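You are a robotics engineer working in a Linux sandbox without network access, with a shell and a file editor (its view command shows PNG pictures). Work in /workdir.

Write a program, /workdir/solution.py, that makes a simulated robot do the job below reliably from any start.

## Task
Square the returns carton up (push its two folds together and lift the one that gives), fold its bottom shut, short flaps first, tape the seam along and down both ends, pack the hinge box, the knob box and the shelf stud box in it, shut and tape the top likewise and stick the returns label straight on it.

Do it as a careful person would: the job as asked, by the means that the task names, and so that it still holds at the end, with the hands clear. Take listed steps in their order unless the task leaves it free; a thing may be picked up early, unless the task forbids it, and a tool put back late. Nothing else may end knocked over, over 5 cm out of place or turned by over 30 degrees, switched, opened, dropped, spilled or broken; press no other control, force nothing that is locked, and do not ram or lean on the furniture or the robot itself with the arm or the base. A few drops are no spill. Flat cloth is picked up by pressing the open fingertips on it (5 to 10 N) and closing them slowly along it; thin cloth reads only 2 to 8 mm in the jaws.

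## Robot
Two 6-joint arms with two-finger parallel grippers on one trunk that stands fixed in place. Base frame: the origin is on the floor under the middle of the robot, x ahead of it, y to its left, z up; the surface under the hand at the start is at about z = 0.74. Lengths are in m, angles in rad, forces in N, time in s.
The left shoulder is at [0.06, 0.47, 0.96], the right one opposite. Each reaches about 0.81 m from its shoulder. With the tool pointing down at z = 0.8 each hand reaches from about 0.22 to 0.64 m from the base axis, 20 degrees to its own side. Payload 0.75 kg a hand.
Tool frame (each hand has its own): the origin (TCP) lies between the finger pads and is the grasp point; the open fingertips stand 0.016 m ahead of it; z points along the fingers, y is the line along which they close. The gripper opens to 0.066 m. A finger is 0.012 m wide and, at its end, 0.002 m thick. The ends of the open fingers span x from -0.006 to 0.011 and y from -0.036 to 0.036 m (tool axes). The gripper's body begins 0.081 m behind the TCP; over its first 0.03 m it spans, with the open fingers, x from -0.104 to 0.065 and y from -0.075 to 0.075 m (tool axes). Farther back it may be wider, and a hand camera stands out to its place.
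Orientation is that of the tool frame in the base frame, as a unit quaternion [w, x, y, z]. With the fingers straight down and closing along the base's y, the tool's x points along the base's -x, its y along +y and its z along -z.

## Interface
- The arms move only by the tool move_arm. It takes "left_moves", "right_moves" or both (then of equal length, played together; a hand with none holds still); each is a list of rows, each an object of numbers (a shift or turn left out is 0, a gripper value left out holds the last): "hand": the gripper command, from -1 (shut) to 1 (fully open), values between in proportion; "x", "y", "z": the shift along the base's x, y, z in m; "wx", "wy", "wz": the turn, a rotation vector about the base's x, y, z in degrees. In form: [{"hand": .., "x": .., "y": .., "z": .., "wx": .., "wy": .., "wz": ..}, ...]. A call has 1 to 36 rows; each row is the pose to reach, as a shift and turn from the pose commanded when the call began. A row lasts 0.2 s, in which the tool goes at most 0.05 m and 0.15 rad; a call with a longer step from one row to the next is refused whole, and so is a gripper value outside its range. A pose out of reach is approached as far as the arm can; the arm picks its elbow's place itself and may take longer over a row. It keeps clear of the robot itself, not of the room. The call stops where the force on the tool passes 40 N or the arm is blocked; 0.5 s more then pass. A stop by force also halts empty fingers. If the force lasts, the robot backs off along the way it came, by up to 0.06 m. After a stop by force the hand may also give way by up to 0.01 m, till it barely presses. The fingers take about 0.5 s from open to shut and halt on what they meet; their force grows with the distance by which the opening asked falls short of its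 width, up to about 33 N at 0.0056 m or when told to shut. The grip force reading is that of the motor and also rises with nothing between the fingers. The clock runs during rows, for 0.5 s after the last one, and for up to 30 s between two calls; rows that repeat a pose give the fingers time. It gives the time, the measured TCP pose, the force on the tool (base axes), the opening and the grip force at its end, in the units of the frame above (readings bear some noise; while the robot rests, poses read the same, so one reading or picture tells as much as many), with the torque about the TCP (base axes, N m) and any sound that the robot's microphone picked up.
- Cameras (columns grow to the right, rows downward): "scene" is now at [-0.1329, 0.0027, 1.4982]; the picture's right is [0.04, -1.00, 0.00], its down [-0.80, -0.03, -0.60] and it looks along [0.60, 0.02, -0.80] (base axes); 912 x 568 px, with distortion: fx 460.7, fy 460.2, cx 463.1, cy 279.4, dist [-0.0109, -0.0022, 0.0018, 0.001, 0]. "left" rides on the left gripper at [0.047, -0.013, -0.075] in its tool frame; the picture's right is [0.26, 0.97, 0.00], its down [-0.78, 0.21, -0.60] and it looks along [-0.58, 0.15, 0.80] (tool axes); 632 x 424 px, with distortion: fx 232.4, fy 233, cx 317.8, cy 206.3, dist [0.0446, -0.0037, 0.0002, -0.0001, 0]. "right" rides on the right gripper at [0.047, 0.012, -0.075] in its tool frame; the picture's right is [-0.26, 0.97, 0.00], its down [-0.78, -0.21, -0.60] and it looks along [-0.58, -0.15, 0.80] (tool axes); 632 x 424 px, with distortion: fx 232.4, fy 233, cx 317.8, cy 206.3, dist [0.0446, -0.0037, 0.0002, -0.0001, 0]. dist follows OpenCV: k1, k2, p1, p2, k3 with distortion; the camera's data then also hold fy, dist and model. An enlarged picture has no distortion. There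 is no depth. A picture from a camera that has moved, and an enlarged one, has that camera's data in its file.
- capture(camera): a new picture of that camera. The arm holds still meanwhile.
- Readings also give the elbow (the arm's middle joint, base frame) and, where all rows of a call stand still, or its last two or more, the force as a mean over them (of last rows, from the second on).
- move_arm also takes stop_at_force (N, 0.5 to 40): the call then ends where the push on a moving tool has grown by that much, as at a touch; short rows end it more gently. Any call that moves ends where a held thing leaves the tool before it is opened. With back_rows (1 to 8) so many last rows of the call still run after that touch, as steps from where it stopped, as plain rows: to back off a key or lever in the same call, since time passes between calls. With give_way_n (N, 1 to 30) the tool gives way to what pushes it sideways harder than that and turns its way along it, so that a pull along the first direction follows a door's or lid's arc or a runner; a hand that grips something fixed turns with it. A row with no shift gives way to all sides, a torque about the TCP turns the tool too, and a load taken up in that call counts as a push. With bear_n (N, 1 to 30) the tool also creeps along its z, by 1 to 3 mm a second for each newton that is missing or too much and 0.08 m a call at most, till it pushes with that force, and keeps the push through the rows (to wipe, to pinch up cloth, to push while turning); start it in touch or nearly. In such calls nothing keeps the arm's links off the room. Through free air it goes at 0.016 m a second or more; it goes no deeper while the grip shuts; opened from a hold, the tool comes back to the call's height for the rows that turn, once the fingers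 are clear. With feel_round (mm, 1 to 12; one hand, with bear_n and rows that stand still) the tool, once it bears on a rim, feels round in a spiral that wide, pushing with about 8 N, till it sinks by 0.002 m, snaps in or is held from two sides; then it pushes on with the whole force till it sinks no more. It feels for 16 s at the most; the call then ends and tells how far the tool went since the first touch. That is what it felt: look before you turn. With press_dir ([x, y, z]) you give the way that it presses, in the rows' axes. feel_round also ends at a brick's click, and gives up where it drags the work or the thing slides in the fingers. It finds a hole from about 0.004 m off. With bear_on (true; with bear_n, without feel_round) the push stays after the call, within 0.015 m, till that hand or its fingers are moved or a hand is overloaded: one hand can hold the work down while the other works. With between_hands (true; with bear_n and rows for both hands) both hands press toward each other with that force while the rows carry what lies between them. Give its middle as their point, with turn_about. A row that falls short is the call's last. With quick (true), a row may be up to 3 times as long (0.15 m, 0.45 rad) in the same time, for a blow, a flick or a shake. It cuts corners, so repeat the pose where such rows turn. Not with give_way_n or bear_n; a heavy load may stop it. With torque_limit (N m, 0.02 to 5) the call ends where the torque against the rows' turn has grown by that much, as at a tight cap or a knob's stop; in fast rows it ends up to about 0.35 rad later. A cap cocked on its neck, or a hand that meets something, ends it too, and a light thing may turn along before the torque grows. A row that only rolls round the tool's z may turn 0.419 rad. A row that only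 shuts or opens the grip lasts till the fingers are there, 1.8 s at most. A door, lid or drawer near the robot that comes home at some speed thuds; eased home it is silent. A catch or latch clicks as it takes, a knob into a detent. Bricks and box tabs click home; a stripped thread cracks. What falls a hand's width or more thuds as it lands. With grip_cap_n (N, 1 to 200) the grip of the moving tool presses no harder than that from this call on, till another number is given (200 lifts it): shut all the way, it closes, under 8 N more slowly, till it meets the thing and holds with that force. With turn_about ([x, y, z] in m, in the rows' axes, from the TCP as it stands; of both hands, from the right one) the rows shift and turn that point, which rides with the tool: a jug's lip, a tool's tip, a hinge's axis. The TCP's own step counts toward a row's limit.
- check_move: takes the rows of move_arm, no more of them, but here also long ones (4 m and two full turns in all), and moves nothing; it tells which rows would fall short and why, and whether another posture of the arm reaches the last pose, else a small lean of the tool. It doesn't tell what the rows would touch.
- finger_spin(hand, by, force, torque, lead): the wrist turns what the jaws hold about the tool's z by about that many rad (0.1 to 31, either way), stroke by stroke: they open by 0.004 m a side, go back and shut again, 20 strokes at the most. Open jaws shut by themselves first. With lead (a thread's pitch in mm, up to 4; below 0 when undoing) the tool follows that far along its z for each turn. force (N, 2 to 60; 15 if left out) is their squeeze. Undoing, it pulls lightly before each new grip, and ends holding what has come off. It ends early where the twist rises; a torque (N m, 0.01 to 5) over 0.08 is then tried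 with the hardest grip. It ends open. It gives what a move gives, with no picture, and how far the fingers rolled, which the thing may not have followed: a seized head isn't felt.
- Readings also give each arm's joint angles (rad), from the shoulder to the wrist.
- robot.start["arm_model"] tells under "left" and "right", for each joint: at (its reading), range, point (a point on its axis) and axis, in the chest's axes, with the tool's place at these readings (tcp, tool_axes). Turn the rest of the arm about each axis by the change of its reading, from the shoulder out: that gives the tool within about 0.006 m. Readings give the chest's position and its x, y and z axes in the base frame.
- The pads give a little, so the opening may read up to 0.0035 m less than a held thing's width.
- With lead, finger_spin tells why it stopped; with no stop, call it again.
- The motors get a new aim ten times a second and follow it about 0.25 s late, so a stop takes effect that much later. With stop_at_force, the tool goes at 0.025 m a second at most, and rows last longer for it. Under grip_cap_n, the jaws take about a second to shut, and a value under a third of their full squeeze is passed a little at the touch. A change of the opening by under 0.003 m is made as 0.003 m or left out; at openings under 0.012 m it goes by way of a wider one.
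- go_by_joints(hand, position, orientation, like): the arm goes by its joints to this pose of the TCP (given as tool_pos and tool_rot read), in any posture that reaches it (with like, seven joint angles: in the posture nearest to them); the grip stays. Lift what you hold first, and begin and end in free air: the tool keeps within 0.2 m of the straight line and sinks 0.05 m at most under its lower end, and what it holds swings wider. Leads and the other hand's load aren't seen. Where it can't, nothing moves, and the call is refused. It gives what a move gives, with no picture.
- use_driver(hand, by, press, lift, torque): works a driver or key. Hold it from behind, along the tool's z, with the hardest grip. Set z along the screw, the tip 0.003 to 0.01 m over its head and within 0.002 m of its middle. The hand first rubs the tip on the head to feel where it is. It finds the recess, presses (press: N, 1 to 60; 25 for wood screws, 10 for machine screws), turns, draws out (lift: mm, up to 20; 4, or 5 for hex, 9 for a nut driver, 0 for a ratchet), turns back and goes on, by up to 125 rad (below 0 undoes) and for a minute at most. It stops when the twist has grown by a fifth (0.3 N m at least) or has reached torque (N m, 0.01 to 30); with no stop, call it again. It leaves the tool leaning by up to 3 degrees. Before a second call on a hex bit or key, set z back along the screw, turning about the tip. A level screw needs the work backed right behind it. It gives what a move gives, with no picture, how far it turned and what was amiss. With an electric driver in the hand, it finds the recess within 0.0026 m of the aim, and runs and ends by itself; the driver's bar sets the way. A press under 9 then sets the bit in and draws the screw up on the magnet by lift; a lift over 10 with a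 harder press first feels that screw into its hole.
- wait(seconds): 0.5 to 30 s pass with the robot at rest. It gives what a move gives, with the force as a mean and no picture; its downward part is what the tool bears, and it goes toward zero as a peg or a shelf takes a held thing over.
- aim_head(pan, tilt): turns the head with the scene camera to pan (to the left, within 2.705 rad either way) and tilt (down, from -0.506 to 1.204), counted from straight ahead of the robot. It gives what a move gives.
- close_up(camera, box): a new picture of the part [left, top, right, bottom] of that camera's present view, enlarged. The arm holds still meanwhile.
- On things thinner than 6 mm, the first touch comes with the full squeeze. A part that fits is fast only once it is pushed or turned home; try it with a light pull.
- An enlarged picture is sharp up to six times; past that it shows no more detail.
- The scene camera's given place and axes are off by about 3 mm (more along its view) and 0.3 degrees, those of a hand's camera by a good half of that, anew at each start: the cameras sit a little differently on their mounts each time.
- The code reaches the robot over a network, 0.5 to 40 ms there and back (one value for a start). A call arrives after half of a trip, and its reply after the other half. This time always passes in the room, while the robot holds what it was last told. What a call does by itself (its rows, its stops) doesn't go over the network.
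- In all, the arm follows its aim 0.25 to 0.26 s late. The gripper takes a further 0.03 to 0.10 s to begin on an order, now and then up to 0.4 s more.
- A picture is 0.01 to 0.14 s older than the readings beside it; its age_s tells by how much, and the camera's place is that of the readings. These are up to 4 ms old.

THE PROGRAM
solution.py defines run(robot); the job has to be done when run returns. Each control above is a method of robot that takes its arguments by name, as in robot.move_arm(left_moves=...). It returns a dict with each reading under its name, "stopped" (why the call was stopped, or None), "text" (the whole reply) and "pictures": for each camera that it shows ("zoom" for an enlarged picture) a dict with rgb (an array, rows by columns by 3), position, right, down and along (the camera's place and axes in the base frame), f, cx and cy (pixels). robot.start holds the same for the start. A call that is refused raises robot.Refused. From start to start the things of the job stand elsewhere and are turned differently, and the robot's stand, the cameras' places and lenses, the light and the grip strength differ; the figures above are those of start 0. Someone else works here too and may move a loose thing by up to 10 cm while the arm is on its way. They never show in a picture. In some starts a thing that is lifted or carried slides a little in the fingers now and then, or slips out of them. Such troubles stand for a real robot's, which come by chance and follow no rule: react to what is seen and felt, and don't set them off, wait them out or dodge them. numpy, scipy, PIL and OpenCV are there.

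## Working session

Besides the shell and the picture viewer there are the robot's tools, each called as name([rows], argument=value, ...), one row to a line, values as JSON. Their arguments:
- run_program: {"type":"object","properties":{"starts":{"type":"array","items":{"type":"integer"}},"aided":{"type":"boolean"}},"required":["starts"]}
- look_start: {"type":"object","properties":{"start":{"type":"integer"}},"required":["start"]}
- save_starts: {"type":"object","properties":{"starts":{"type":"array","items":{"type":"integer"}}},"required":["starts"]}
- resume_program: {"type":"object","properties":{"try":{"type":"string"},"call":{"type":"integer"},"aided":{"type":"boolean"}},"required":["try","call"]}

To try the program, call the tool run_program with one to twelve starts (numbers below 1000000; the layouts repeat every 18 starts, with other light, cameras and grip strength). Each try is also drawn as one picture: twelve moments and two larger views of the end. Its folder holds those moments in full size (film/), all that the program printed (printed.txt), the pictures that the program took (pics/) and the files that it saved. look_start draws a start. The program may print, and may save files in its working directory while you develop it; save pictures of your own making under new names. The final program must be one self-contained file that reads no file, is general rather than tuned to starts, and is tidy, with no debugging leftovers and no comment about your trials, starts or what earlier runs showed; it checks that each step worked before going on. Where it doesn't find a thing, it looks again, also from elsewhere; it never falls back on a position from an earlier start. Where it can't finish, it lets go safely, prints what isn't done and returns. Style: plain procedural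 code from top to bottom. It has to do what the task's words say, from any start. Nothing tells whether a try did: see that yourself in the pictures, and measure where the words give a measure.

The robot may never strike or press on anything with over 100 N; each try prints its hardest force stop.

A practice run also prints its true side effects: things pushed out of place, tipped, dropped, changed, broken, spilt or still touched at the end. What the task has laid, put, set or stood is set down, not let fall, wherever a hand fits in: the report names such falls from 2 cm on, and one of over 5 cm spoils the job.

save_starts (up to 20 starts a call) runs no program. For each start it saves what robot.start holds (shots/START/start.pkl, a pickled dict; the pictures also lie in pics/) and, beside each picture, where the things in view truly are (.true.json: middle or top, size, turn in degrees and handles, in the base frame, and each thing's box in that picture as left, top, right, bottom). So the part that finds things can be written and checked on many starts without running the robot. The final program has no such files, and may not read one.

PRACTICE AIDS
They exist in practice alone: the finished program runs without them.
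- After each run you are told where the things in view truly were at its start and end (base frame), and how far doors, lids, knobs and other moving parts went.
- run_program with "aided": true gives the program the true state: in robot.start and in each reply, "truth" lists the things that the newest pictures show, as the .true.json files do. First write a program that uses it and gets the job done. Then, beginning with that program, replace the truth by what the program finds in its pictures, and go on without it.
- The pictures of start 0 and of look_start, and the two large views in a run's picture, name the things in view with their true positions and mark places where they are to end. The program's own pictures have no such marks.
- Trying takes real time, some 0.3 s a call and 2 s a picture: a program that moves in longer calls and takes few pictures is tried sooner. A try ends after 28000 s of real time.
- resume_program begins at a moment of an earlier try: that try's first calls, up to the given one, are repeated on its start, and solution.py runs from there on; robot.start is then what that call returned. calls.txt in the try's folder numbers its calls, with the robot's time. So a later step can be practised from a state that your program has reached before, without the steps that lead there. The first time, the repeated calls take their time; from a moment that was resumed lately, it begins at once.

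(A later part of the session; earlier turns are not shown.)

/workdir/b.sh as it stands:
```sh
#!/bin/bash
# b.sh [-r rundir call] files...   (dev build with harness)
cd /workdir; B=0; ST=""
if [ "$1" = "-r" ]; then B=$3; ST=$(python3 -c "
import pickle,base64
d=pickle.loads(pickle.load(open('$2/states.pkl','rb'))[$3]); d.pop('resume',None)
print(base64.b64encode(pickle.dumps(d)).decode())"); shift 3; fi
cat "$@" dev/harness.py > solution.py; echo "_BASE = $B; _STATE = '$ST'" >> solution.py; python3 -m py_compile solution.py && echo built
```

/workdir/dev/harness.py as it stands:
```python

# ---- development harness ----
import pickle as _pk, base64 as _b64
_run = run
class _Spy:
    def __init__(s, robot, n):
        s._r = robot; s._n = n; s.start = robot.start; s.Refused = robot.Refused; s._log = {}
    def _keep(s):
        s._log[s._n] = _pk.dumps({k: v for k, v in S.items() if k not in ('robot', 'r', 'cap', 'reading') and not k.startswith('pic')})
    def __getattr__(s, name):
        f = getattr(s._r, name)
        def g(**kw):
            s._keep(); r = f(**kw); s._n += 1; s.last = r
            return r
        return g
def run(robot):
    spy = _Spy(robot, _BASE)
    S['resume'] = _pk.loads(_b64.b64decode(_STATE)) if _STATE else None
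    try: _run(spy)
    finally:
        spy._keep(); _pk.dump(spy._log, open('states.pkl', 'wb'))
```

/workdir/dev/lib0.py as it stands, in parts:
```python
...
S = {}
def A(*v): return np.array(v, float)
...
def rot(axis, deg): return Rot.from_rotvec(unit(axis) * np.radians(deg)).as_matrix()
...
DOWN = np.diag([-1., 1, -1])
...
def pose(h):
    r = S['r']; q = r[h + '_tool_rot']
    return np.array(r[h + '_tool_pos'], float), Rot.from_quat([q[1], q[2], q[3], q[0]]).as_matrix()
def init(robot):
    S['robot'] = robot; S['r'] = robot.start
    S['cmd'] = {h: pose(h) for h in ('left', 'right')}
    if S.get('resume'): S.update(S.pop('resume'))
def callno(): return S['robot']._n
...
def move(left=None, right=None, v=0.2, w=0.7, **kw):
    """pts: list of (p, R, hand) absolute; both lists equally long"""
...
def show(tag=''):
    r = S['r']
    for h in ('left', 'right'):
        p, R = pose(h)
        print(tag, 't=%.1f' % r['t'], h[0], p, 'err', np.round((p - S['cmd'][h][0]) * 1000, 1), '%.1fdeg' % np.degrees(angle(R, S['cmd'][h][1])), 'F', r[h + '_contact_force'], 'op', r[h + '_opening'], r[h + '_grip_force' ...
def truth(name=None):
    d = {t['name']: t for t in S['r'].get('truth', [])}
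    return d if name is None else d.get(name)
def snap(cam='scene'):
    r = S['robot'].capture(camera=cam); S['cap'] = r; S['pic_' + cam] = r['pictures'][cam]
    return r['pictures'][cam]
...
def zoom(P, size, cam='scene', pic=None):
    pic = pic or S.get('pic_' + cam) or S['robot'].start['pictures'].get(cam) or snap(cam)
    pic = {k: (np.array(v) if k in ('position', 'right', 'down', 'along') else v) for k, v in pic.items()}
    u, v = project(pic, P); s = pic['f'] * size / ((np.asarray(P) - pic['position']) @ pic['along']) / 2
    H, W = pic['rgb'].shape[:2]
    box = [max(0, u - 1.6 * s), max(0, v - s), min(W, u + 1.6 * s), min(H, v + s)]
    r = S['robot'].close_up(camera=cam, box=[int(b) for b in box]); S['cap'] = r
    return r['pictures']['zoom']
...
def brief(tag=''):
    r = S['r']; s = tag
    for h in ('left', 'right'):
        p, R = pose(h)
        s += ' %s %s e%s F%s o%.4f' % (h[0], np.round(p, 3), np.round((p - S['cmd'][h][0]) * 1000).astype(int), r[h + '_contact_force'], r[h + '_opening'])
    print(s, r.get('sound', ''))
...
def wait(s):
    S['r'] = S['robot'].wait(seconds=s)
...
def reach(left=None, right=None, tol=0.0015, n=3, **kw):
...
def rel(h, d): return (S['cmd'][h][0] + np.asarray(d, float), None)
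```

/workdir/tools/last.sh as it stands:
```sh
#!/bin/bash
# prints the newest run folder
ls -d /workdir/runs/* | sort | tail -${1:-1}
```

```bash
cd /workdir && cat dev/e7.py dev/e8.py && cat tools/mont.py tools/ortho.py && cat shots/0/pics/000_scene.true.json 2>/dev/null | head -100; ls shots/0 shots/0/pics
```

```text
def grasp_rot(yaw, want):
    a=(yaw-want+90)%180-90+want
    return rot(Z,a)@DOWN
def park(name, to):
    b=truth(name); c=np.array(b['centre']); R=grasp_rot(b['yaw'],-40)
    reach(left=(c+Z*0.075,R,1))
    move(left=rel('left',-Z*0.07),v=0.08); brief('down')
    move(left=[(None,None,-1)]*3,grip_cap_n=15); brief('grip')
    move(left=rel('left',Z*0.1)); print(truth(name)['centre'],truth(name)['yaw'],truth(name)['tilt']); brief('up')
    Rp=rot(Z,0)@DOWN
    move(left=[(A(*to,0.87),Rp)]); reach(left=(A(*to,c[2]+0.02),Rp)); move(left=rel('left',-Z*0.02),v=0.05)
    move(left=[(None,None,1)]*3); move(left=rel('left',Z*0.1)); print(truth(name)['centre'],truth(name)['yaw'])
def run(robot):
    init(robot)
    move(left=(A(0.3,0.3,0.95),DOWN),right=(A(0.35,-0.45,0.95),DOWN))
    look_truth()
    park('hinge box',(0.3,0.42)); park('knob box',(0.3,0.33))
    x=0.375
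    def ori(d,lean):
        a=np.radians(lean); return framex(d*np.sin(a)-Z*np.cos(a),-d)
    RL=ori(-Y,45); RR=ori(Y,30)
    move(left=tip(A(x,-0.005,0.85),RL,1),right=tip(A(x,-0.41,0.85),RR,1))
    reach(left=tip(A(x,-0.005,0.76),RL,1),right=tip(A(x,-0.41,0.76),RR,1)); brief()
    touch(['left','right'],lag=0.003); brief('touch')
    move(left=rel('left',Z*0.004),right=rel('right',Z*0.004)); brief()
    move(left=rel('left',-Y*0.02),right=rel('right',Y*0.03),v=0.05); brief(); ct()
    move(right=rel('right',A(0,0.012,0.05)),v=0.05); brief(); ct()
    for i in range(12):
        move(left=rel('left',-Y*0.003),right=rel('right',A(0,0.005,0.003)),v=0.05); brief(); ct()
        if th()>8 or S['r']['stopped']: break
    zoom(A(x,-0.15,0.78),0.35)
def run(robot):
    init(robot)
    RL=ori(-Y,45); RR=ori(Y,30)
    S['cmd']={'left':(pose('left')[0]-A(.020,.027,.001),RL),'right':(pose('right')[0]-A(.006,-.039,.001),RR)}
    look_truth()
    move(left=rel('left',A(0.01,0.018,0)),right=rel('right',A(0,-0.028,0)),v=0.05); brief(); ct()
    x=0.388
    PL=S['cmd']['left'][0]+RL@A(0,0,0.016); PR=S['cmd']['right'][0]+RR@A(0,0,0.016)
    t0=np.radians(24.6); B=PR-0.15*A(0,-np.cos(t0),np.sin(t0))
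    for t_ in (40,55,70,80,90):
        t=np.radians(t_); k=(t_-25)/65
        move(left=tip(PL,ori(-Y,45+5*k)),right=tip(B+0.15*A(0,-np.cos(t),np.sin(t)),ori(Y,30+25*k)),v=0.05); brief(str(t_)); ct()
    zoom(A(x,-0.15,0.8),0.35)
    for t_,g in ((97,30),(105,22),(115,15),(125,10),(130,8)):
        t=np.radians(t_); d=np.sqrt(.22**2+.15**2+2*.22*.15*np.cos(t)); al=np.arctan2(.15*np.sin(t),.22+.15*np.cos(t)); phi=al-np.radians(g)
        L=B+0.22*A(0,np.cos(phi),np.sin(phi)); L+=PL-(B+0.22*Y)
        R=B+0.15*A(0,-np.cos(t-phi),np.sin(t-phi))
        move(left=tip(L,ori(-Y,50+np.degrees(phi)*0.5)),right=tip(R,ori(Y,60)),v=0.04); brief(str(t_)); ct()
        if t_ in (115,130): zoom(A(x,-0.15,0.8),0.35)
    for t_,g in ((115,15),(105,22),(97,36),(90,34),(80,32),(70,28),(60,24)):
        t=np.radians(t_); d=np.sqrt(.22**2+.15**2+2*.22*.15*np.cos(t)); al=np.arctan2(.15*np.sin(t),.22+.15*np.cos(t)); phi=max(0,al-np.radians(g))
        L=B+0.22*A(0,np.cos(phi),np.sin(phi)); L+=PL-(B+0.22*Y)
        R=B+0.15*A(0,-np.cos(t-phi),np.sin(t-phi))
        move(left=tip(L,ori(-Y,50+np.degrees(phi)*0.5)),right=tip(R,ori(Y,60)),v=0.04); ct(str(t_))
    move(right=rel('right',A(0,-0.06,0))); ct()
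    wait(3); ct()
    zoom(A(x,-0.15,0.8),0.35)
import sys
from PIL import Image, ImageDraw
# mont.py out cols width files...
out=sys.argv[1]; cols=int(sys.argv[2]); w=int(sys.argv[3]); fs=sys.argv[4:]
import os
if os.path.exists(out): os.remove(out)
ims=[Image.open(f).convert('RGB') for f in fs]
h=max(int(i.height*w/i.width) for i in ims)
rows=(len(ims)+cols-1)//cols
W=Image.new('RGB',(cols*w,rows*h))
for k,(i,f) in enumerate(zip(ims,fs)):
    j=i.resize((w,int(i.height*w/i.width)),Image.LANCZOS)
    ImageDraw.Draw(j).text((3,3),'/'.join(f.split('/')[-3:]).replace('/pics','').replace('/film',''),fill=(255,255,0),stroke_width=1,stroke_fill=(0,0,0))
    W.paste(j,((k%cols)*w,(k//cols)*h))
W.save(out)
import pickle,glob,sys,numpy as np,cv2
def proj(p,P):
    d=P-np.array(p['position']); z=d@np.array(p['along']); x=d@np.array(p['right'])/z; y=d@np.array(p['down'])/z
    if 'dist' in p:
        k1,k2,p1,p2,k3=p['dist']; r=x*x+y*y; f=1+k1*r+k2*r*r
        x,y=x*f+2*p1*x*y+p2*(r+2*x*x),y*f+p1*(r+2*y*y)+2*p2*x*y
    return p['cx']+p['f']*x,p['cy']+p.get('fy',p['f'])*y
res=0.0025
X,Y=np.meshgrid(np.arange(0.92,0.0,-res),np.arange(0.62,-0.88,-res),indexing='ij')
P=np.stack([X,Y,0*X+0.74],-1)
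ims=[]
for d in sys.argv[1:]:
    o=pickle.load(open(d+'/survey.pkl','rb')); p=o[0][0]
    u,v=proj(p,P); im=cv2.remap(p['rgb'],u.astype('f'),v.astype('f'),cv2.INTER_LINEAR)[...,::-1].copy()
    px=lambda x,y:(int((0.62-y)/res),int((0.92-x)/res))
    for y in (0.47,-0.47): cv2.circle(im,px(0.06,y),int(0.6/res),(0,0,255),1)
    for x in np.arange(0.1,0.9,0.1):
        for y in np.arange(-0.8,0.61,0.1): cv2.circle(im,px(x,y),2 if abs(y)<.01 or abs(x-.4)<.01 else 1,(255,0,0),-1)
    cv2.putText(im,d[-8:],(5,20),0,0.6,(0,255,255),2); ims.append(im)
    print(d[-7:],{t['name']:(t['centre'][:2],t['yaw']) for q,tt in o for t in tt if t['name'] in('leaflet','blue tape gun')})
while len(ims)%3: ims.append(ims[0]*0)
cv2.imwrite('/workdir/m.png',np.vstack([np.hstack(ims[i:i+3]) for i in range(0,len(ims),3)]))
{"time_s": 0.0, "things": [{"name": "returns carton", "centre": [0.375, -0.132, 0.742], "size": [0.22, 0.101, 0.004], "yaw": -90.0, "tilt": 0, "foot_top_z": [0.74, 0.743]}, {"name": "hinge box", "centre": [0.338, 0.208, 0.759], "size": [0.1, 0.052, 0.038], "yaw": -56.0, "tilt": 0, "foot_top_z": [0.74, 0.778], "box": [334, 286, 396, 339]}, {"name": "returns carton inside", "top": [0.331, -0.133, 0.818], "size": [0.208, 0.138], "yaw": -90.0}, {"name": "knob box", "centre": [0.325, 0.058, 0.759], "size": [0.08, 0.045, 0.038], "yaw": 24.0, "tilt": 0, "foot_top_z": [0.74, 0.778], "box": [425, 295, 463, 346]}, {"name": "shelf stud box", "centre": [0.531, 0.038, 0.754], "size": [0.065, 0.042, 0.028], "yaw": 117.0, "tilt": 0, "foot_top_z": [0.74, 0.768], "box": [441, 225, 477, 256]}, {"name": "returns label", "centre": [0.523, 0.204, 0.815], "size": [0.076, 0.114, 0.0], "yaw": -117.0, "tilt": 0, "foot_top_z": [0.814, 0.816], "box": [346, 201, 409, 247]}, {"name": "returns carton left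 wall", "centre": [0.375, -0.097, 0.748], "moves": "turns", "axis": [-1.0, -0.01, 0.0], "pivot": [0.376, -0.172, 0.749], "now": 2.0, "shut_open": [90.0, 0.0], "box": [486, 284, 566, 325]}, {"name": "returns carton left bottom flap", "centre": [0.29, -0.098, 0.748], "handles": [[0.261, -0.122, 0.749]], "moves": "turns", "axis": [0.01, -1.0, 0.03], "pivot": [0.328, -0.097, 0.748], "now": 0.0, "shut_open": [90.0, 0.0], "box": [488, 324, 569, 362]}, {"name": "returns carton front bottom flap", "centre": [0.287, -0.133, 0.742], "handles": [[0.257, -0.097, 0.742]], "moves": "turns", "axis": [-0.01, 1.0, 0.0], "pivot": [0.325, -0.133, 0.742], "now": 0.0, "shut_open": [90.0, 0.0], "box": [488, 329, 608, 367]}, {"name": "label feeder", "centre": [0.546, 0.193, 0.777], "size": [0.12, 0.118, 0.075], "yaw": -117.0, "tilt": 0, "foot_top_z": [0.74, 0.815], "box": [348, 193, 426, 263]}, {"name": "returns carton left top flap", "centre": [0.46, -0.097, 0.748], "handles": [[0.49, -0.096, 0.748]], "moves": "turns", "axis": [-0.01, 1.0, -0.03], "pivot": [0.422, -0.097, 0.748], "now": 0.0, "shut_open": [90.0, 0.0], "box": [488, 255, 560, 284]}, {"name": "returns carton front top flap", "centre": [0.464, -0.132, 0.742], "handles": [[0.494, -0.131, 0.742]], "moves": "turns", "axis": [0.01, -1.0, 0.0], "pivot": [0.426, -0.132, 0.742], "now": 0.0, "shut_open": [90.0, 0.0], "box": [557, 257, 563, 284]}, {"name": "returns carton back wall", "centre": [0.376, -0.282, 0.751], "moves": "turns", "axis": [-1.0, -0.01, 0.0], "pivot": [0.377, -0.392, 0.749], "now": 178.0, "shut_open": [90.0, 0.0], "box": [561, 283, 685, 331]}, {"name": "returns carton back bottom flap", "centre": [0.288, -0.283, 0.751], "handles": [[0.258, -0.319, 0.751]], "moves": "turns", "axis": [0.01, -1.0, 0.0], "pivot": [0.326, -0.283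, 0.751], "now": 0.0, "shut_open": [90.0, 0.0], "box": [569, 326, 694, 367]}, {"name": "returns carton back top flap", "centre": [0.465, -0.282, 0.751], "handles": [[0.495, -0.281, 0.751]], "moves": "turns", "axis": [-0.01, 1.0, 0.0], "pivot": [0.427, -0.282, 0.751], "now": 0.0, "shut_open": [90.0, 0.0], "box": [559, 254, 670, 285]}]}shots/0:
pics
start.pkl

shots/0/pics:
000_left.json
000_left.png
000_left.true.json
000_right.json
000_right.png
000_right.true.json
000_scene.json
000_scene.png
000_scene.true.json
```

View /workdir/start0/pics/000_scene.png

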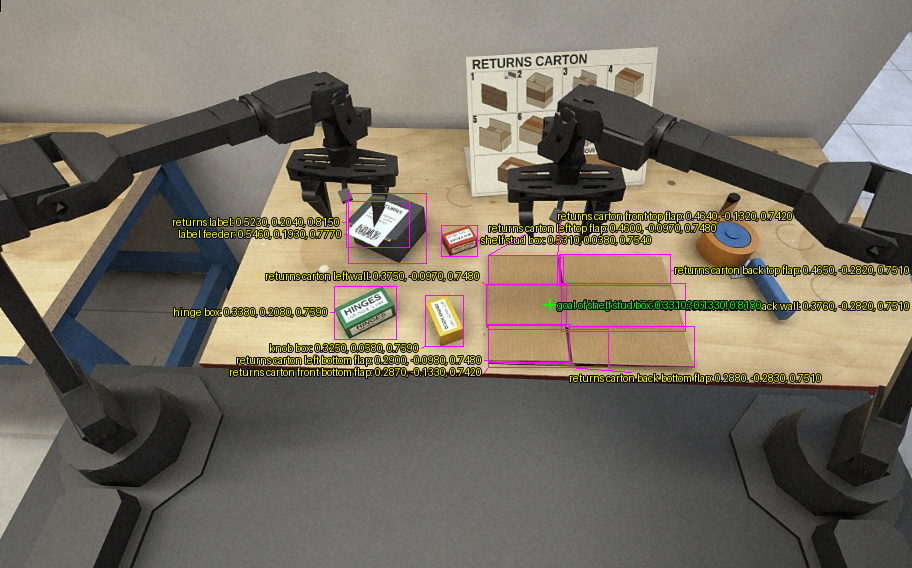

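```bash
cd /workdir && for r in 002 003 004; do echo $r; ls runs/${r}_start0 runs/${r}_start0/pics | grep -v json | tr '\n' ' '; echo; done; python3 - <<'E'
import pickle
for k in range(9):
    o=pickle.load(open(f'runs/011_start{k}/survey.pkl','rb'))
    for q,tt in o:
        for t in tt:
            if 'gun' in t['name'] or 'tape' in t['name']: print(k,t); break
        else: continue
        break
E
```

```text
002
runs/002_start0: calls.txt film film.png pics printed.txt solution.py  runs/002_start0/pics: 000_left.png 000_right.png 000_scene.png 002_scene.png 003_zoom.png 004_zoom.png 005_zoom.png 006_zoom.png 007_zoom.png 008_zoom.png 009_zoom.png 010_zoom.png 011_zoom.png 012_zoom.png 
003
runs/003_start0: calls.txt film film.png pics printed.txt solution.py  runs/003_start0/pics: 000_left.png 000_right.png 000_scene.png 003_right.png 004_zoom.png 007_right.png 008_zoom.png 010_right.png 011_zoom.png 013_right.png 014_zoom.png 017_right.png 018_zoom.png 020_right.png 021_zoom.png 
004
runs/004_start0: calls.txt film film.png pics printed.txt solution.py  runs/004_start0/pics: 000_left.png 000_right.png 000_scene.png 003_right.png 004_zoom.png 007_right.png 008_zoom.png 010_right.png 011_zoom.png 013_right.png 014_zoom.png 017_right.png 018_zoom.png 020_right.png 021_zoom.png 
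```

```bash
cd /workdir && python3 tools/mont.py m.png 3 600 runs/004_start0/pics/0{04,08,11,14,18,21}_zoom.png; cat runs/004_start0/printed.txt | head -40; grep -l "tape gun" shots/*/pics/*.true.json | head -20; python3 - <<'E'
import json,glob
for k in range(18):
    for c in ('scene','left','right'):
        d=json.load(open(f'/workdir/shots/{k}/pics/000_{c}.true.json'))
        for t in d['things']:
            if 'gun' in t['name'] or 'tape' in t['name']: print(k,c,t)
E
```

```text
shots/12/pics/000_left.true.json
shots/12/pics/000_right.true.json
shots/12/pics/000_scene.true.json
shots/17/pics/000_left.true.json
shots/17/pics/000_right.true.json
shots/17/pics/000_scene.true.json
shots/6/pics/000_left.true.json
shots/6/pics/000_right.true.json
shots/6/pics/000_scene.true.json
6 scene {'name': 'blue tape gun', 'centre': [0.436, -0.401, 0.769], 'size': [0.307, 0.125, 0.058], 'yaw': 14.0, 'tilt': 0, 'foot_top_z': [0.74, 0.798], 'handles': [[0.35, -0.441, 0.769]], 'box': [554, 253, 638, 355]}
6 left {'name': 'blue tape gun', 'centre': [0.436, -0.401, 0.769], 'size': [0.307, 0.125, 0.058], 'yaw': 14.0, 'tilt': 0, 'foot_top_z': [0.74, 0.798], 'handles': [[0.35, -0.441, 0.769]]}
6 right {'name': 'blue tape gun', 'centre': [0.436, -0.401, 0.769], 'size': [0.307, 0.125, 0.058], 'yaw': 14.0, 'tilt': 0, 'foot_top_z': [0.74, 0.798], 'handles': [[0.35, -0.441, 0.769]], 'box': [20, 102, 208, 273]}
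12 scene {'name': 'blue tape gun', 'centre': [0.494, -0.665, 0.769], 'size': [0.307, 0.125, 0.058], 'yaw': 3.0, 'tilt': 0, 'foot_top_z': [0.74, 0.798], 'handles': [[0.402, -0.687, 0.769]], 'box': [690, 231, 778, 338]}
12 left {'name': 'blue tape gun', 'centre': [0.494, -0.665, 0.769], 'size': [0.307, 0.125, 0.058], 'yaw': 3.0, 'tilt': 0, 'foot_top_z': [0.74, 0.798], 'handles': [[0.402, -0.687, 0.769]]}
12 right {'name': 'blue tape gun', 'centre': [0.494, -0.665, 0.769], 'size': [0.307, 0.125, 0.058], 'yaw': 3.0, 'tilt': 0, 'foot_top_z': [0.74, 0.798], 'handles': [[0.402, -0.687, 0.769]], 'box': [32, 83, 200, 272]}
17 scene {'name': 'blue tape gun', 'centre': [0.525, -0.52, 0.769], 'size': [0.307, 0.125, 0.058], 'yaw': 22.0, 'tilt': 0, 'foot_top_z': [0.74, 0.798], 'handles': [[0.445, -0.571, 0.769]], 'box': [709, 271, 833, 396]}
17 left {'name': 'blue tape gun', 'centre': [0.525, -0.52, 0.769], 'size': [0.307, 0.125, 0.058], 'yaw': 22.0, 'tilt': 0, 'foot_top_z': [0.74, 0.798], 'handles': [[0.445, -0.571, 0.769]]}
17 right {'name': 'blue tape gun', 'centre': [0.525, -0.52, 0.769], 'size': [0.307, 0.125, 0.058], 'yaw': 22.0, 'tilt': 0, 'foot_top_z': [0.74, 0.798], 'handles': [[0.445, -0.571, 0.769]], 'box': [65, 152, 260, 303]}
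```

View /workdir/m.png

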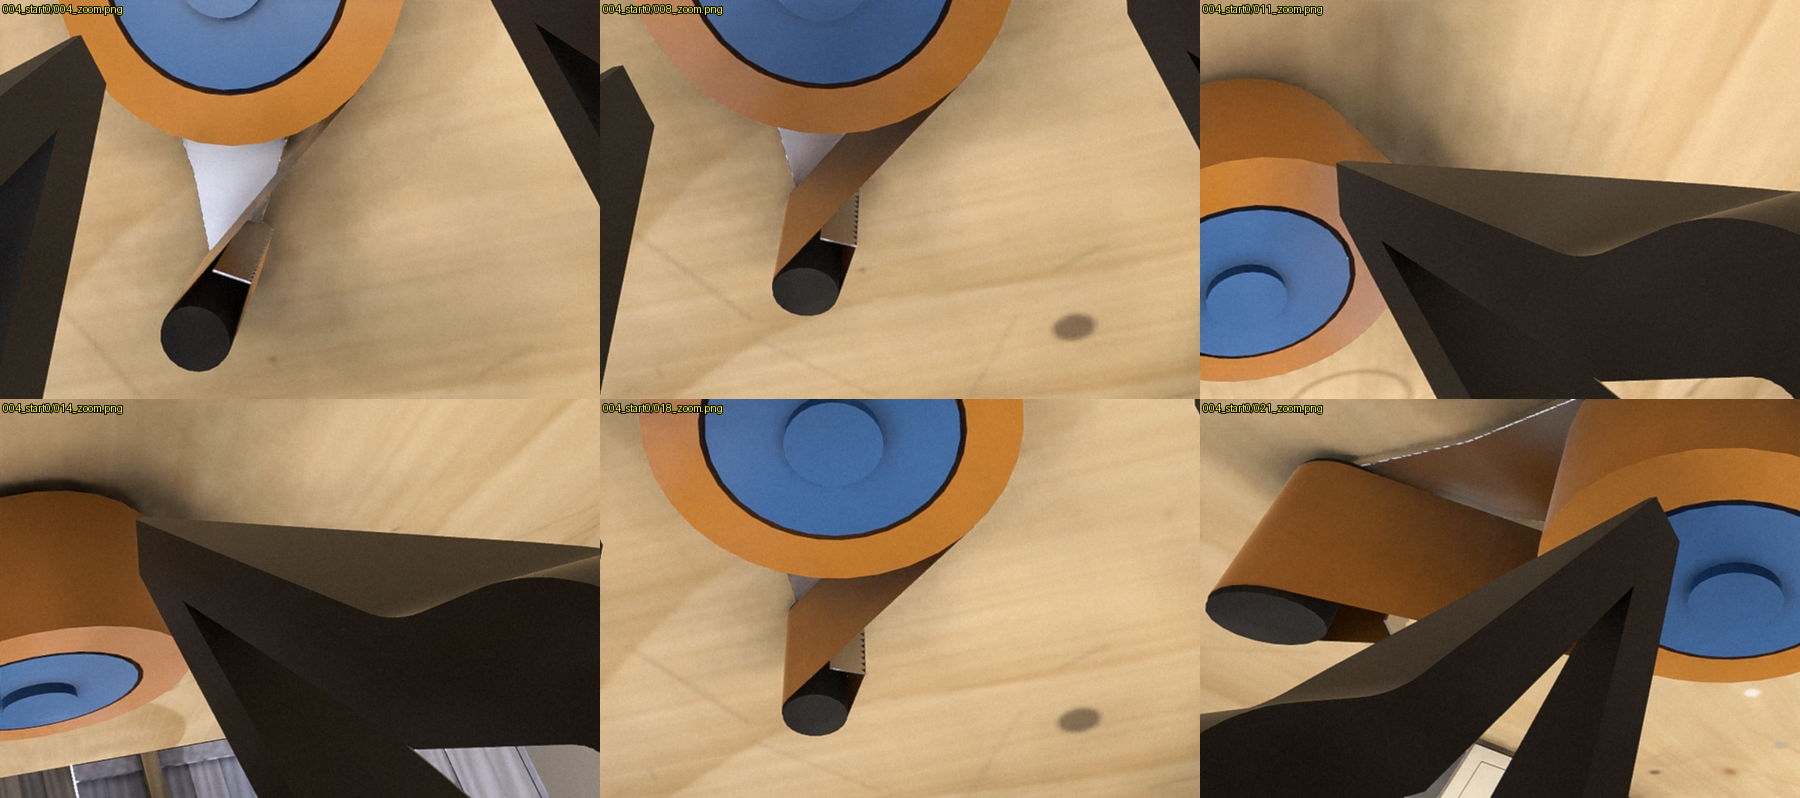

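```bash
cd /workdir && cat runs/002_start0/calls.txt | cut -c1-150; cat runs/004_start0/pics/003_right.json; python3 tools/mont.py m.png 3 600 runs/004_start0/pics/0{03,07,17}_right.png runs/002_start0/pics/00{3,4,5}_zoom.png
```

```text
1 4.5 s move_arm
2 4.6 s capture
3 4.6 s close_up
4 4.7 s close_up
5 4.7 s close_up
6 4.8 s close_up
7 4.8 s close_up
8 4.9 s close_up
9 4.9 s close_up
10 5.0 s close_up
11 5.0 s close_up
12 5.1 s close_up
{"position": [0.5591, -0.492, 0.9861], "right": [0.2422, 0.9665, -0.0852], "down": [0.9477, -0.2169, 0.2343], "along": [0.2079, -0.1375, -0.9684], "f": 232.4, "cx": 317.8, "cy": 206.3, "fy": 233.0, "dist": [0.0446, -0.0037, 0.0002, -0.0001, 0], "model": "radial", "age_s": 0.045}
```

View /workdir/m.png

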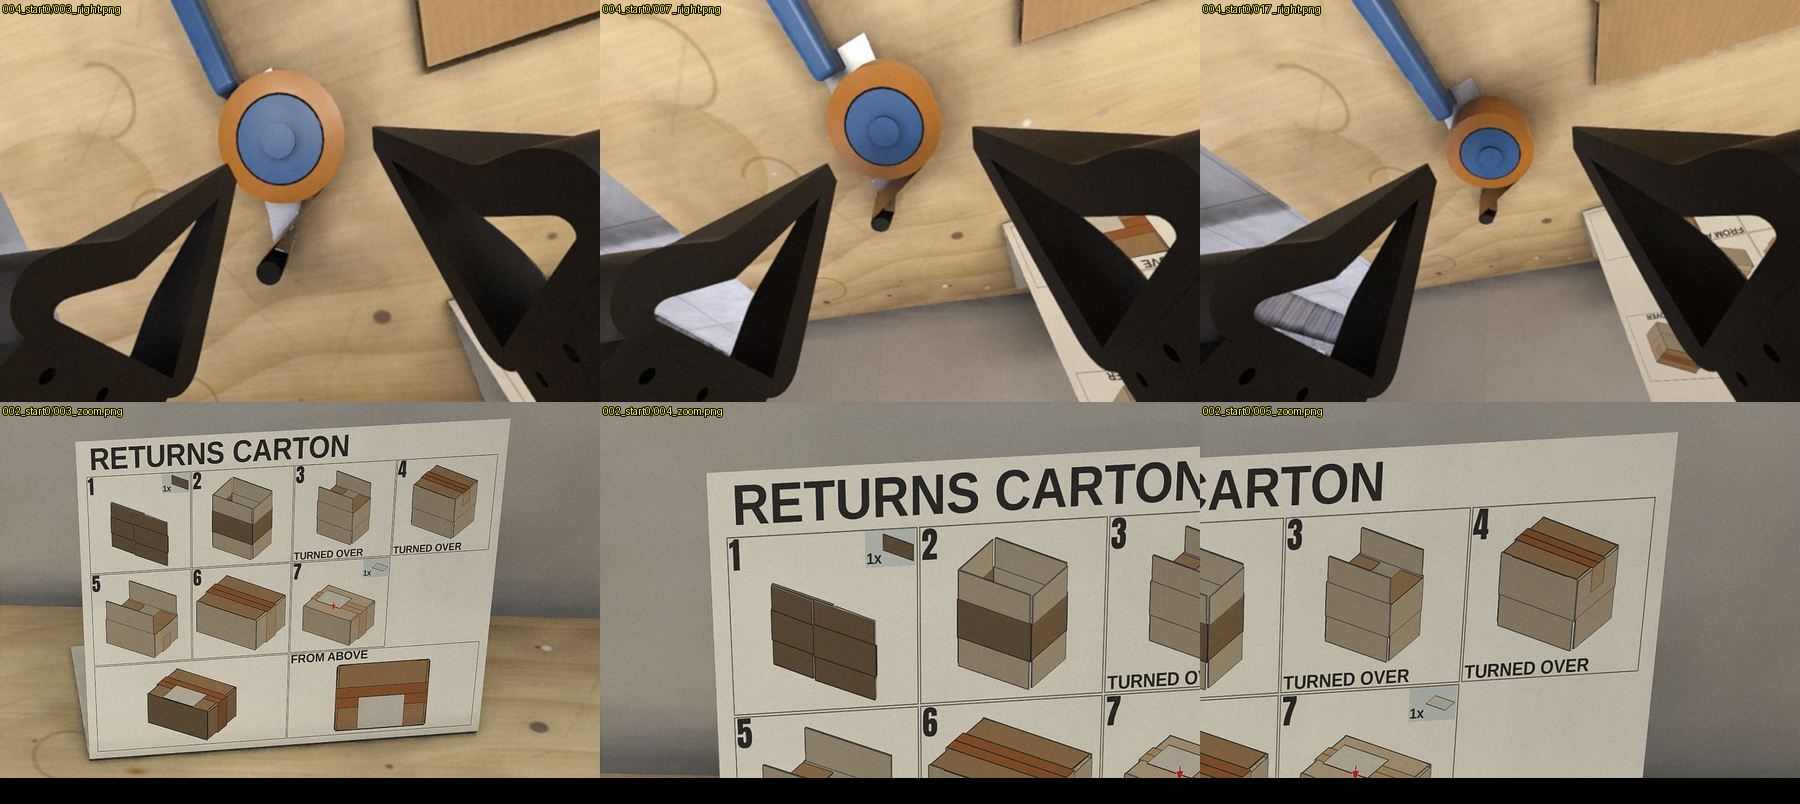

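```bash
cd /workdir && python3 tools/mont.py m.png 2 800 runs/002_start0/pics/0{09,10,11,12}_zoom.png
```

```text
(no output)
```

View /workdir/m.png

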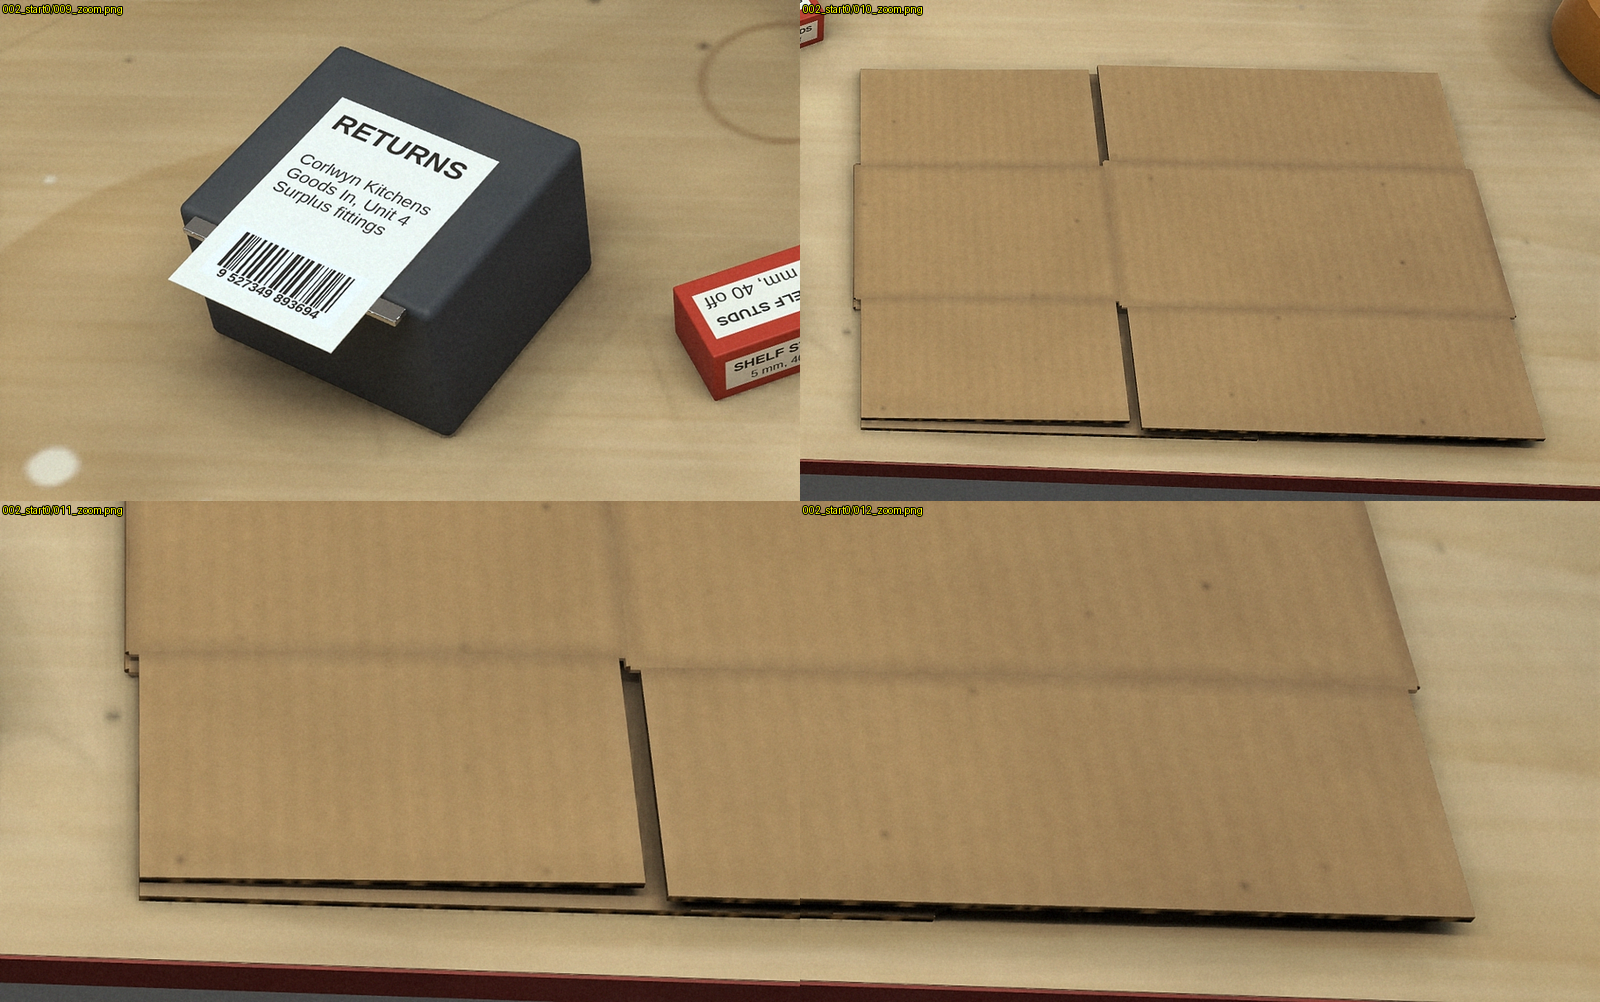

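```bash
cd /workdir && cat > tools/rect.py <<'E'
# rect.py pic.png cx cy yaw half z1 [z2..] -> m.png ; axes: up = yaw direction, left = +b ; grid 1 cm
import sys,json,numpy as np,cv2
f=sys.argv[1]; p=json.load(open(f[:-4]+'.json')); im=cv2.imread(f)
cx,cy,yaw,half=map(float,sys.argv[2:6]); zs=list(map(float,sys.argv[6:]))
def proj(p,P):
    d=P-np.array(p['position']); z=d@np.array(p['along']); x=d@np.array(p['right'])/z; y=d@np.array(p['down'])/z
    if 'dist' in p:
        k1,k2,p1,p2,k3=p['dist']; r=x*x+y*y; f=1+k1*r+k2*r*r
        x,y=x*f+2*p1*x*y+p2*(r+2*x*x),y*f+p1*(r+2*y*y)+2*p2*x*y
    return p['cx']+p['f']*x,p['cy']+p.get('fy',p['f'])*y
N=800; res=2*half/N; c,s=np.cos(np.radians(yaw)),np.sin(np.radians(yaw)); out=[]
a,b=np.meshgrid(half-res*np.arange(N),half*0.7-res*np.arange(int(N*0.7)),indexing='ij')
for z in zs:
    u,v=proj(p,np.stack([cx+a*c-b*s,cy+a*s+b*c,0*a+z],-1)); o=cv2.remap(im,u.astype('f'),v.astype('f'),cv2.INTER_LINEAR)
    for i in range(-30,31):
        for j in range(-30,31):
            cv2.circle(o,(int((half*0.7-j*.01)/res),int((half-i*.01)/res)),2 if i%5==0 and j%5==0 else 0,(0,0,255) if i or j else (0,255,0),-1)
    out.append(o)
cv2.imwrite('/workdir/m.png',np.hstack(out))
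E
python3 tools/rect.py runs/002_start0/pics/008_zoom.png 0.5 -0.542 10 0.18 0.742 0.783 0.796
```

```text
(no output)
```

View /workdir/m.png

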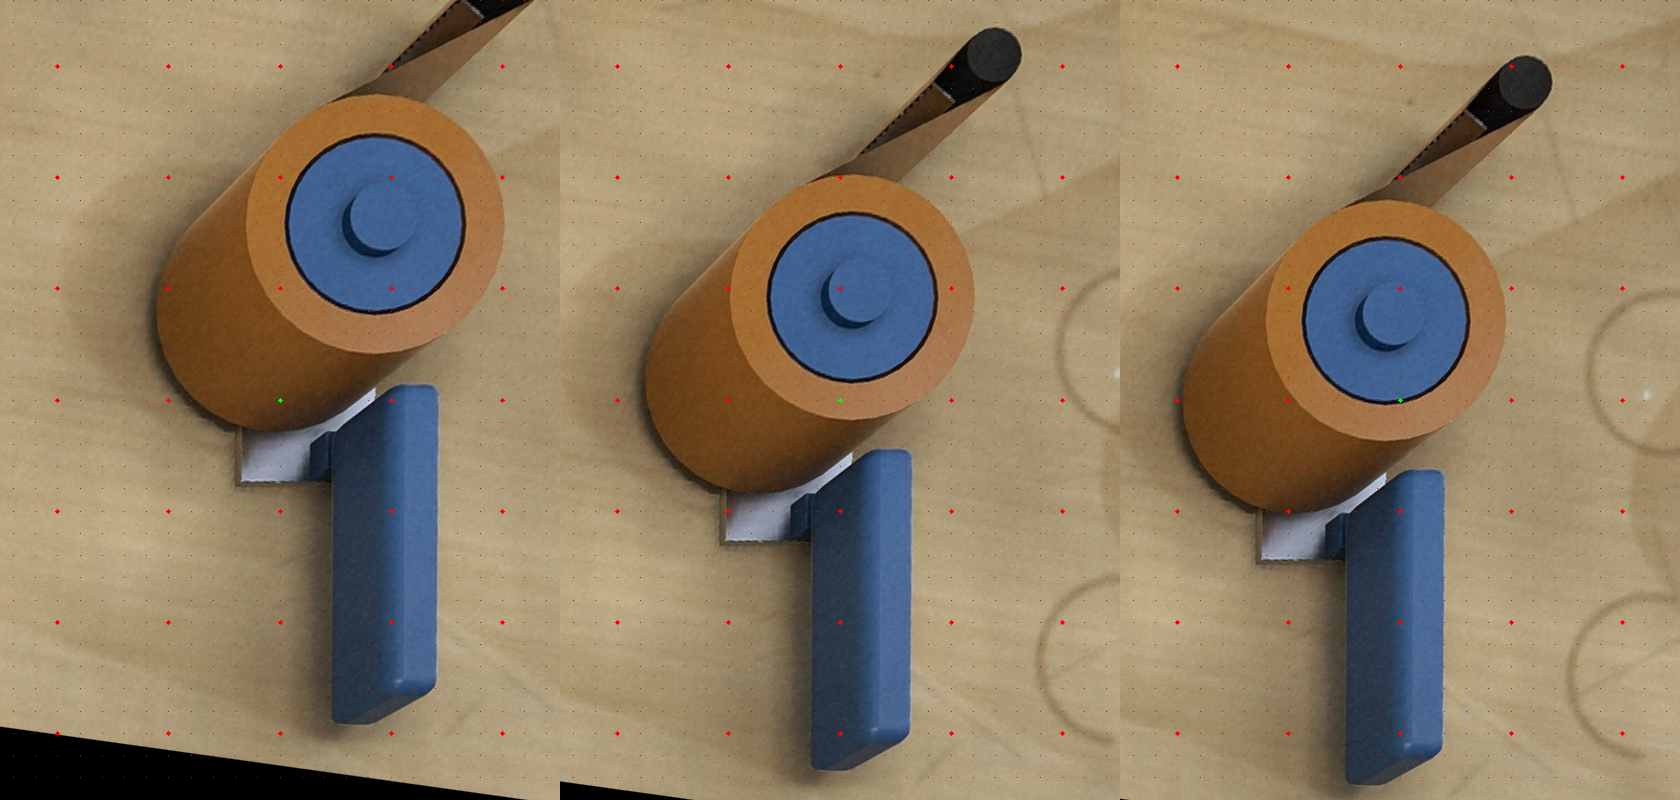

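```bash
cd /workdir
cat > dev/g1.py <<'E'
GA=-0.075
def gun(P,tilt,h=X,g=None):
    t=np.radians(tilt); a=h*np.cos(t)-Z*np.sin(t); b=h*np.sin(t)+Z*np.cos(t)
    return (np.asarray(P,float)+a*(GA-0.1415)+b*0.033, np.column_stack([-a,b,-np.cross(a,b)]), g)
def gt(tag=''):
    g=truth('blue tape gun'); p,R=pose('right')
    if g: print(tag,'#%d'%callno(),'gun',g['centre'],g['yaw'],g['tilt'],'handle in tool',np.round(R.T@(np.array(g['handles'][0])-p)*1000),'c',np.round(R.T@(np.array(g['centre'])-p)*1000))
    for n,t in truth().items():
        if 'tape' in n and 'gun' not in n: print(t)
def run(robot):
    init(robot)
    c=A(0.5,-0.542,0.769); Rg=rot(Z,10); P=c+Rg@A(GA,-0.0175,0); R=Rg@DOWN
    move(left=(A(0.3,0.25,0.95),DOWN),right=(P+Z*0.15,R,0.6))
    reach(right=(P+Z*0.06,R)); snap('right'); S['r']['truth']=S['cap']['truth']; gt()
    move(right=rel('right',-Z*0.062),v=0.06); brief('down'); gt()
    move(right=[(None,None,-1)]*4); brief('grip'); gt()
    move(right=rel('right',Z*0.12),v=0.06); brief('up'); gt()
    zoom(P+Z*0.12,0.3)
    wait(2); gt()
    move(right=gun(A(0.5,-0.3,0.9),45),w=0.5); brief('up'); gt(); show()
    zoom(A(0.45,-0.3,0.95),0.4); snap('right')
    move(right=gun(A(0.45,-0.25,0.85),90),w=0.5); brief('up'); gt(); show()
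    zoom(A(0.45,-0.25,0.95),0.4)
E
./b.sh dev/lib0.py dev/g1.py
```

```text
built
```

run_program(starts=[0], aided=true)

```text
start 0: the program ran to its end; ended at 20 s after 14 calls; force stops 0; side effects: rt gun is still touched; picture: runs/014_start0/film.png
truly, at the start (base frame, m): returns carton middle [0.375, -0.132, 0.742], turned -90.0 degrees; hinge box middle [0.338, 0.208, 0.759], turned -56.0 degrees; returns carton inside top [0.331, -0.133, 0.818], turned -90.0 degrees; knob box middle [0.325, 0.058, 0.759], turned 24.0 degrees; shelf stud box middle [0.531, 0.038, 0.754], turned 117.0 degrees; returns label middle [0.523, 0.204, 0.815], turned -117.0 degrees; returns carton left wall middle [0.375, -0.097, 0.748], turned to 2.0 degrees (shut 90.0, open 0.0); returns carton left bottom flap middle [0.29, -0.098, 0.748], turned to 0.0 degrees (shut 90.0, open 0.0); returns carton front bottom flap middle [0.287, -0.133, 0.742], turned to 0.0 degrees (shut 90.0, open 0.0); label feeder middle [0.546, 0.193, 0.777], turned -117.0 degrees; returns carton left top flap middle [0.46, -0.097, 0.748], turned to 0.0 degrees (shut 90.0, open 0.0); returns carton front top flap middle [0.464, -0.132, 0.742], turned to 0.0 degrees (shut 90.0, open 0.0); returns carton back wall middle [0.376, -0.282, 0.751], turned to 178.0 degrees (shut 90.0, open 0.0); returns carton back bottom flap middle [0.288, -0.283, 0.751], turned to 0.0 degrees (shut 90.0, open 0.0); returns carton back top flap middle [0.465, -0.282, 0.751], turned to 0.0 degrees (shut 90.0, open 0.0)
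truly, at the end (base frame, m): returns carton middle [0.375, -0.132, 0.742], turned -90.0 degrees; hinge box middle [0.338, 0.208, 0.759], turned -56.0 degrees; returns carton inside top [0.331, -0.133, 0.818], turned -90.0 degrees; knob box middle [0.325, 0.058, 0.759], turned 24.0 degrees; shelf stud box middle [0.531, 0.038, 0.754], turned 117.0 degrees; returns label middle [0.523, 0.204, 0.815], turned -117.0 degrees; blue tape gun middle [0.489, -0.204, 0.985], turned 97.0 degrees; label feeder middle [0.546, 0.193, 0.777], turned -117.0 degrees; returns carton back top flap middle [0.465, -0.282, 0.751], turned to 0.0 degrees (shut 90.0, open 0.0); returns carton back wall middle [0.376, -0.282, 0.751], turned to 178.0 degrees (shut 90.0, open 0.0); returns carton front top flap middle [0.464, -0.132, 0.742], turned to 0.0 degrees (shut 90.0, open 0.0); returns carton left top flap middle [0.46, -0.097, 0.748], turned to 0.0 degrees (shut 90.0, open 0.0); returns carton left wall middle [0.375, -0.097, 0.748], turned to 2.0 degrees (shut 90.0, open 0.0); returns carton back bottom flap middle [0.288, -0.283, 0.751], turned to 0.0 degrees (shut 90.0, open 0.0); returns carton front bottom flap middle [0.287, -0.133, 0.742], turned to 0.0 degrees (shut 90.0, open 0.0); returns carton left bottom flap middle [0.29, -0.098, 0.748], turned to 0.0 degrees (shut 90.0, open 0.0)
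truly, parts that move: returns carton left wall turns from 90 (shut) to 0 (open) degrees: 2 at the start, 2 to 2 on the way, 2 at the end; returns carton left bottom flap turns from 90 (shut) to 0 (open) degrees: 0 at the start, 0 to 0 on the way, 0 at the end; returns carton front bottom flap turns from 90 (shut) to 0 (open) degrees: 0 at the start, 0 to 0 on the way, 0 at the end; returns carton left top flap turns from 90 (shut) to 0 (open) degrees: 0 at the start, 0 to 0 on the way, 0 at the end; returns carton front top flap turns from 90 (shut) to 0 (open) degrees: 0 at the start, 0 to 0 on the way, 0 at the end; returns carton back wall turns from 90 (shut) to 0 (open) degrees: 178 at the start, 178 to 178 on the way, 178 at the end; returns carton back bottom flap turns from 90 (shut) to 0 (open) degrees: 0 at the start, 0 to 0 on the way, 0 at the end; returns carton back top flap turns from 90 (shut) to 0 (open) degrees: 0 at the start, 0 to 0 on the way, 0 at the end
 #4 gun [0.5, -0.542, 0.769] 10.0 0 handle in tool [19.  0. 59.] c [-75.  17.  60.]
down l [0.301 0.249 0.951] e[ 1 -1  1] F[3.0, -2.5, 0.3] o0.0660 r [ 0.429 -0.573  0.766] e[-1  0  7] F[0.1, -0.3, 1.6] o0.0530 
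 #5 gun [0.5, -0.542, 0.769] 10.0 0 handle in tool [18.  1. -3.] c [-75.  18.  -4.]
grip l [0.301 0.249 0.951] e[ 1 -1  1] F[3.1, -2.7, -0.1] o0.0660 r [ 0.429 -0.573  0.765] e[-1  0  7] F[0.1, -0.3, 1.8] o0.0216 
 #6 gun [0.5, -0.541, 0.769] 10.0 0 handle in tool [18.  1. -4.] c [-75.  19.  -4.]
up l [0.301 0.249 0.951] e[ 1 -1  1] F[2.3, -2.2, 0.5] o0.0660 r [ 0.421 -0.571  0.871] e[-9  2 -8] F[0.4, 0.2, -5.8] o0.0218 
 #7 gun [0.489, -0.54, 0.835] 11.0 28 handle in tool [11.  0. -9.] c [-74.  18.  33.]
 #9 gun [0.489, -0.54, 0.836] 11.0 28 handle in tool [11.  0. -8.] c [-74.  18.  32.]
up l [0.301 0.249 0.951] e[ 1 -1  1] F[3.3, -2.3, 0.1] o0.0660 r [ 0.372 -0.302  1.072] e[ 1 -2 -5] F[4.7, -0.9, -5.7] o0.0218 
 #10 gun [0.425, -0.25, 1.028] 50.0 115 handle in tool [ 8. -2. -4.] c [-67.  10.  54.]
 t=17.6 l [0.3013 0.2493 0.9511] err [ 1.3 -0.7  1.1] 0.4deg F [3.3, -2.3, 0.1] op 0.066 0.0 q [0.742, -0.033, 0.0, 1.981, -0.002, 1.199, 0.742]
 t=17.6 r [ 0.3715 -0.3022  1.0715] err [ 1.3 -2.2 -4.9] 2.8deg F [4.7, -0.9, -5.7] op 0.0218 32.9 q [-0.103, 0.038, 0.0, 2.18, 1.499, 1.625, 0.171]
up l [0.301 0.249 0.951] e[ 1 -1  1] F[2.8, -1.4, -0.2] o0.0660 r [ 0.481 -0.251  1.059] e[-2 -1 -7] F[-3.5, -1.3, -3.7] o0.0216 
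 #13 gun [0.489, -0.204, 0.985] 97.0 122 handle in tool [ 6. -3. -3.] c [-72.   9.  51.]
 t=19.8 l [0.3013 0.2493 0.9511] err [ 1.3 -0.7  1.1] 0.4deg F [2.8, -1.4, -0.2] op 0.066 0.1 q [0.742, -0.033, 0.0, 1.981, -0.002, 1.199, 0.742]
 t=19.8 r [ 0.4807 -0.2514  1.0593] err [-2.3 -1.4 -7.2] 3.2deg F [-3.5, -1.3, -3.7] op 0.0216 33.2 q [0.045, 0.353, 0.0, 1.752, 1.564, 1.494, 1.065]
```

```bash
cd /workdir && d=runs/014_start0; ls $d/pics/*.png; python3 tools/mont.py m.png 2 800 $d/pics/008_zoom.png $d/pics/011_zoom.png $d/pics/012_right.png $d/pics/014_zoom.png
```

```text
runs/014_start0/pics/000_left.png
runs/014_start0/pics/000_right.png
runs/014_start0/pics/000_scene.png
runs/014_start0/pics/004_right.png
runs/014_start0/pics/009_zoom.png
runs/014_start0/pics/013_zoom.png
runs/014_start0/pics/014_right.png
runs/014_start0/pics/017_zoom.pngTraceback (most recent call last):
  File "/workdir/tools/mont.py", line 7, in <module>
    ims=[Image.open(f).convert('RGB') for f in fs]
         ~~~~~~~~~~^^^
    fp = builtins.open(filename, "rb")
FileNotFoundError: [Errno 2] No such file or directory: 'runs/014_start0/pics/008_zoom.png'
```

View /workdir/m.png

```text
The path /workdir/m.png does not exist. Please provide a valid path.
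```

```bash
cd /workdir && cat > p.sh <<'E'
#!/bin/bash
# p.sh cols width [first last] [rundir] : montage of the program's pictures of the newest run
cd /workdir; d=${5:-$(tools/last.sh)}
f=$(ls $d/pics/*.png | grep -v '/000_' | grep -E "${PAT:-.}" | sed -n "${3:-1},${4:-99}p")
python3 tools/mont.py m.png $1 $2 $f
E
chmod +x p.sh; ./p.sh 3 600; cat runs/014_start0/calls.txt
```

```text
1 3.0 s move_arm
2 4.1 s move_arm
3 4.8 s move_arm
4 4.9 s capture
5 6.6 s move_arm
6 8.1 s move_arm
7 10.7 s move_arm
8 10.7 s close_up
9 13.2 s wait
10 17.6 s move_arm
11 17.6 s close_up
12 17.7 s capture
13 19.8 s move_arm
14 19.8 s close_up
```

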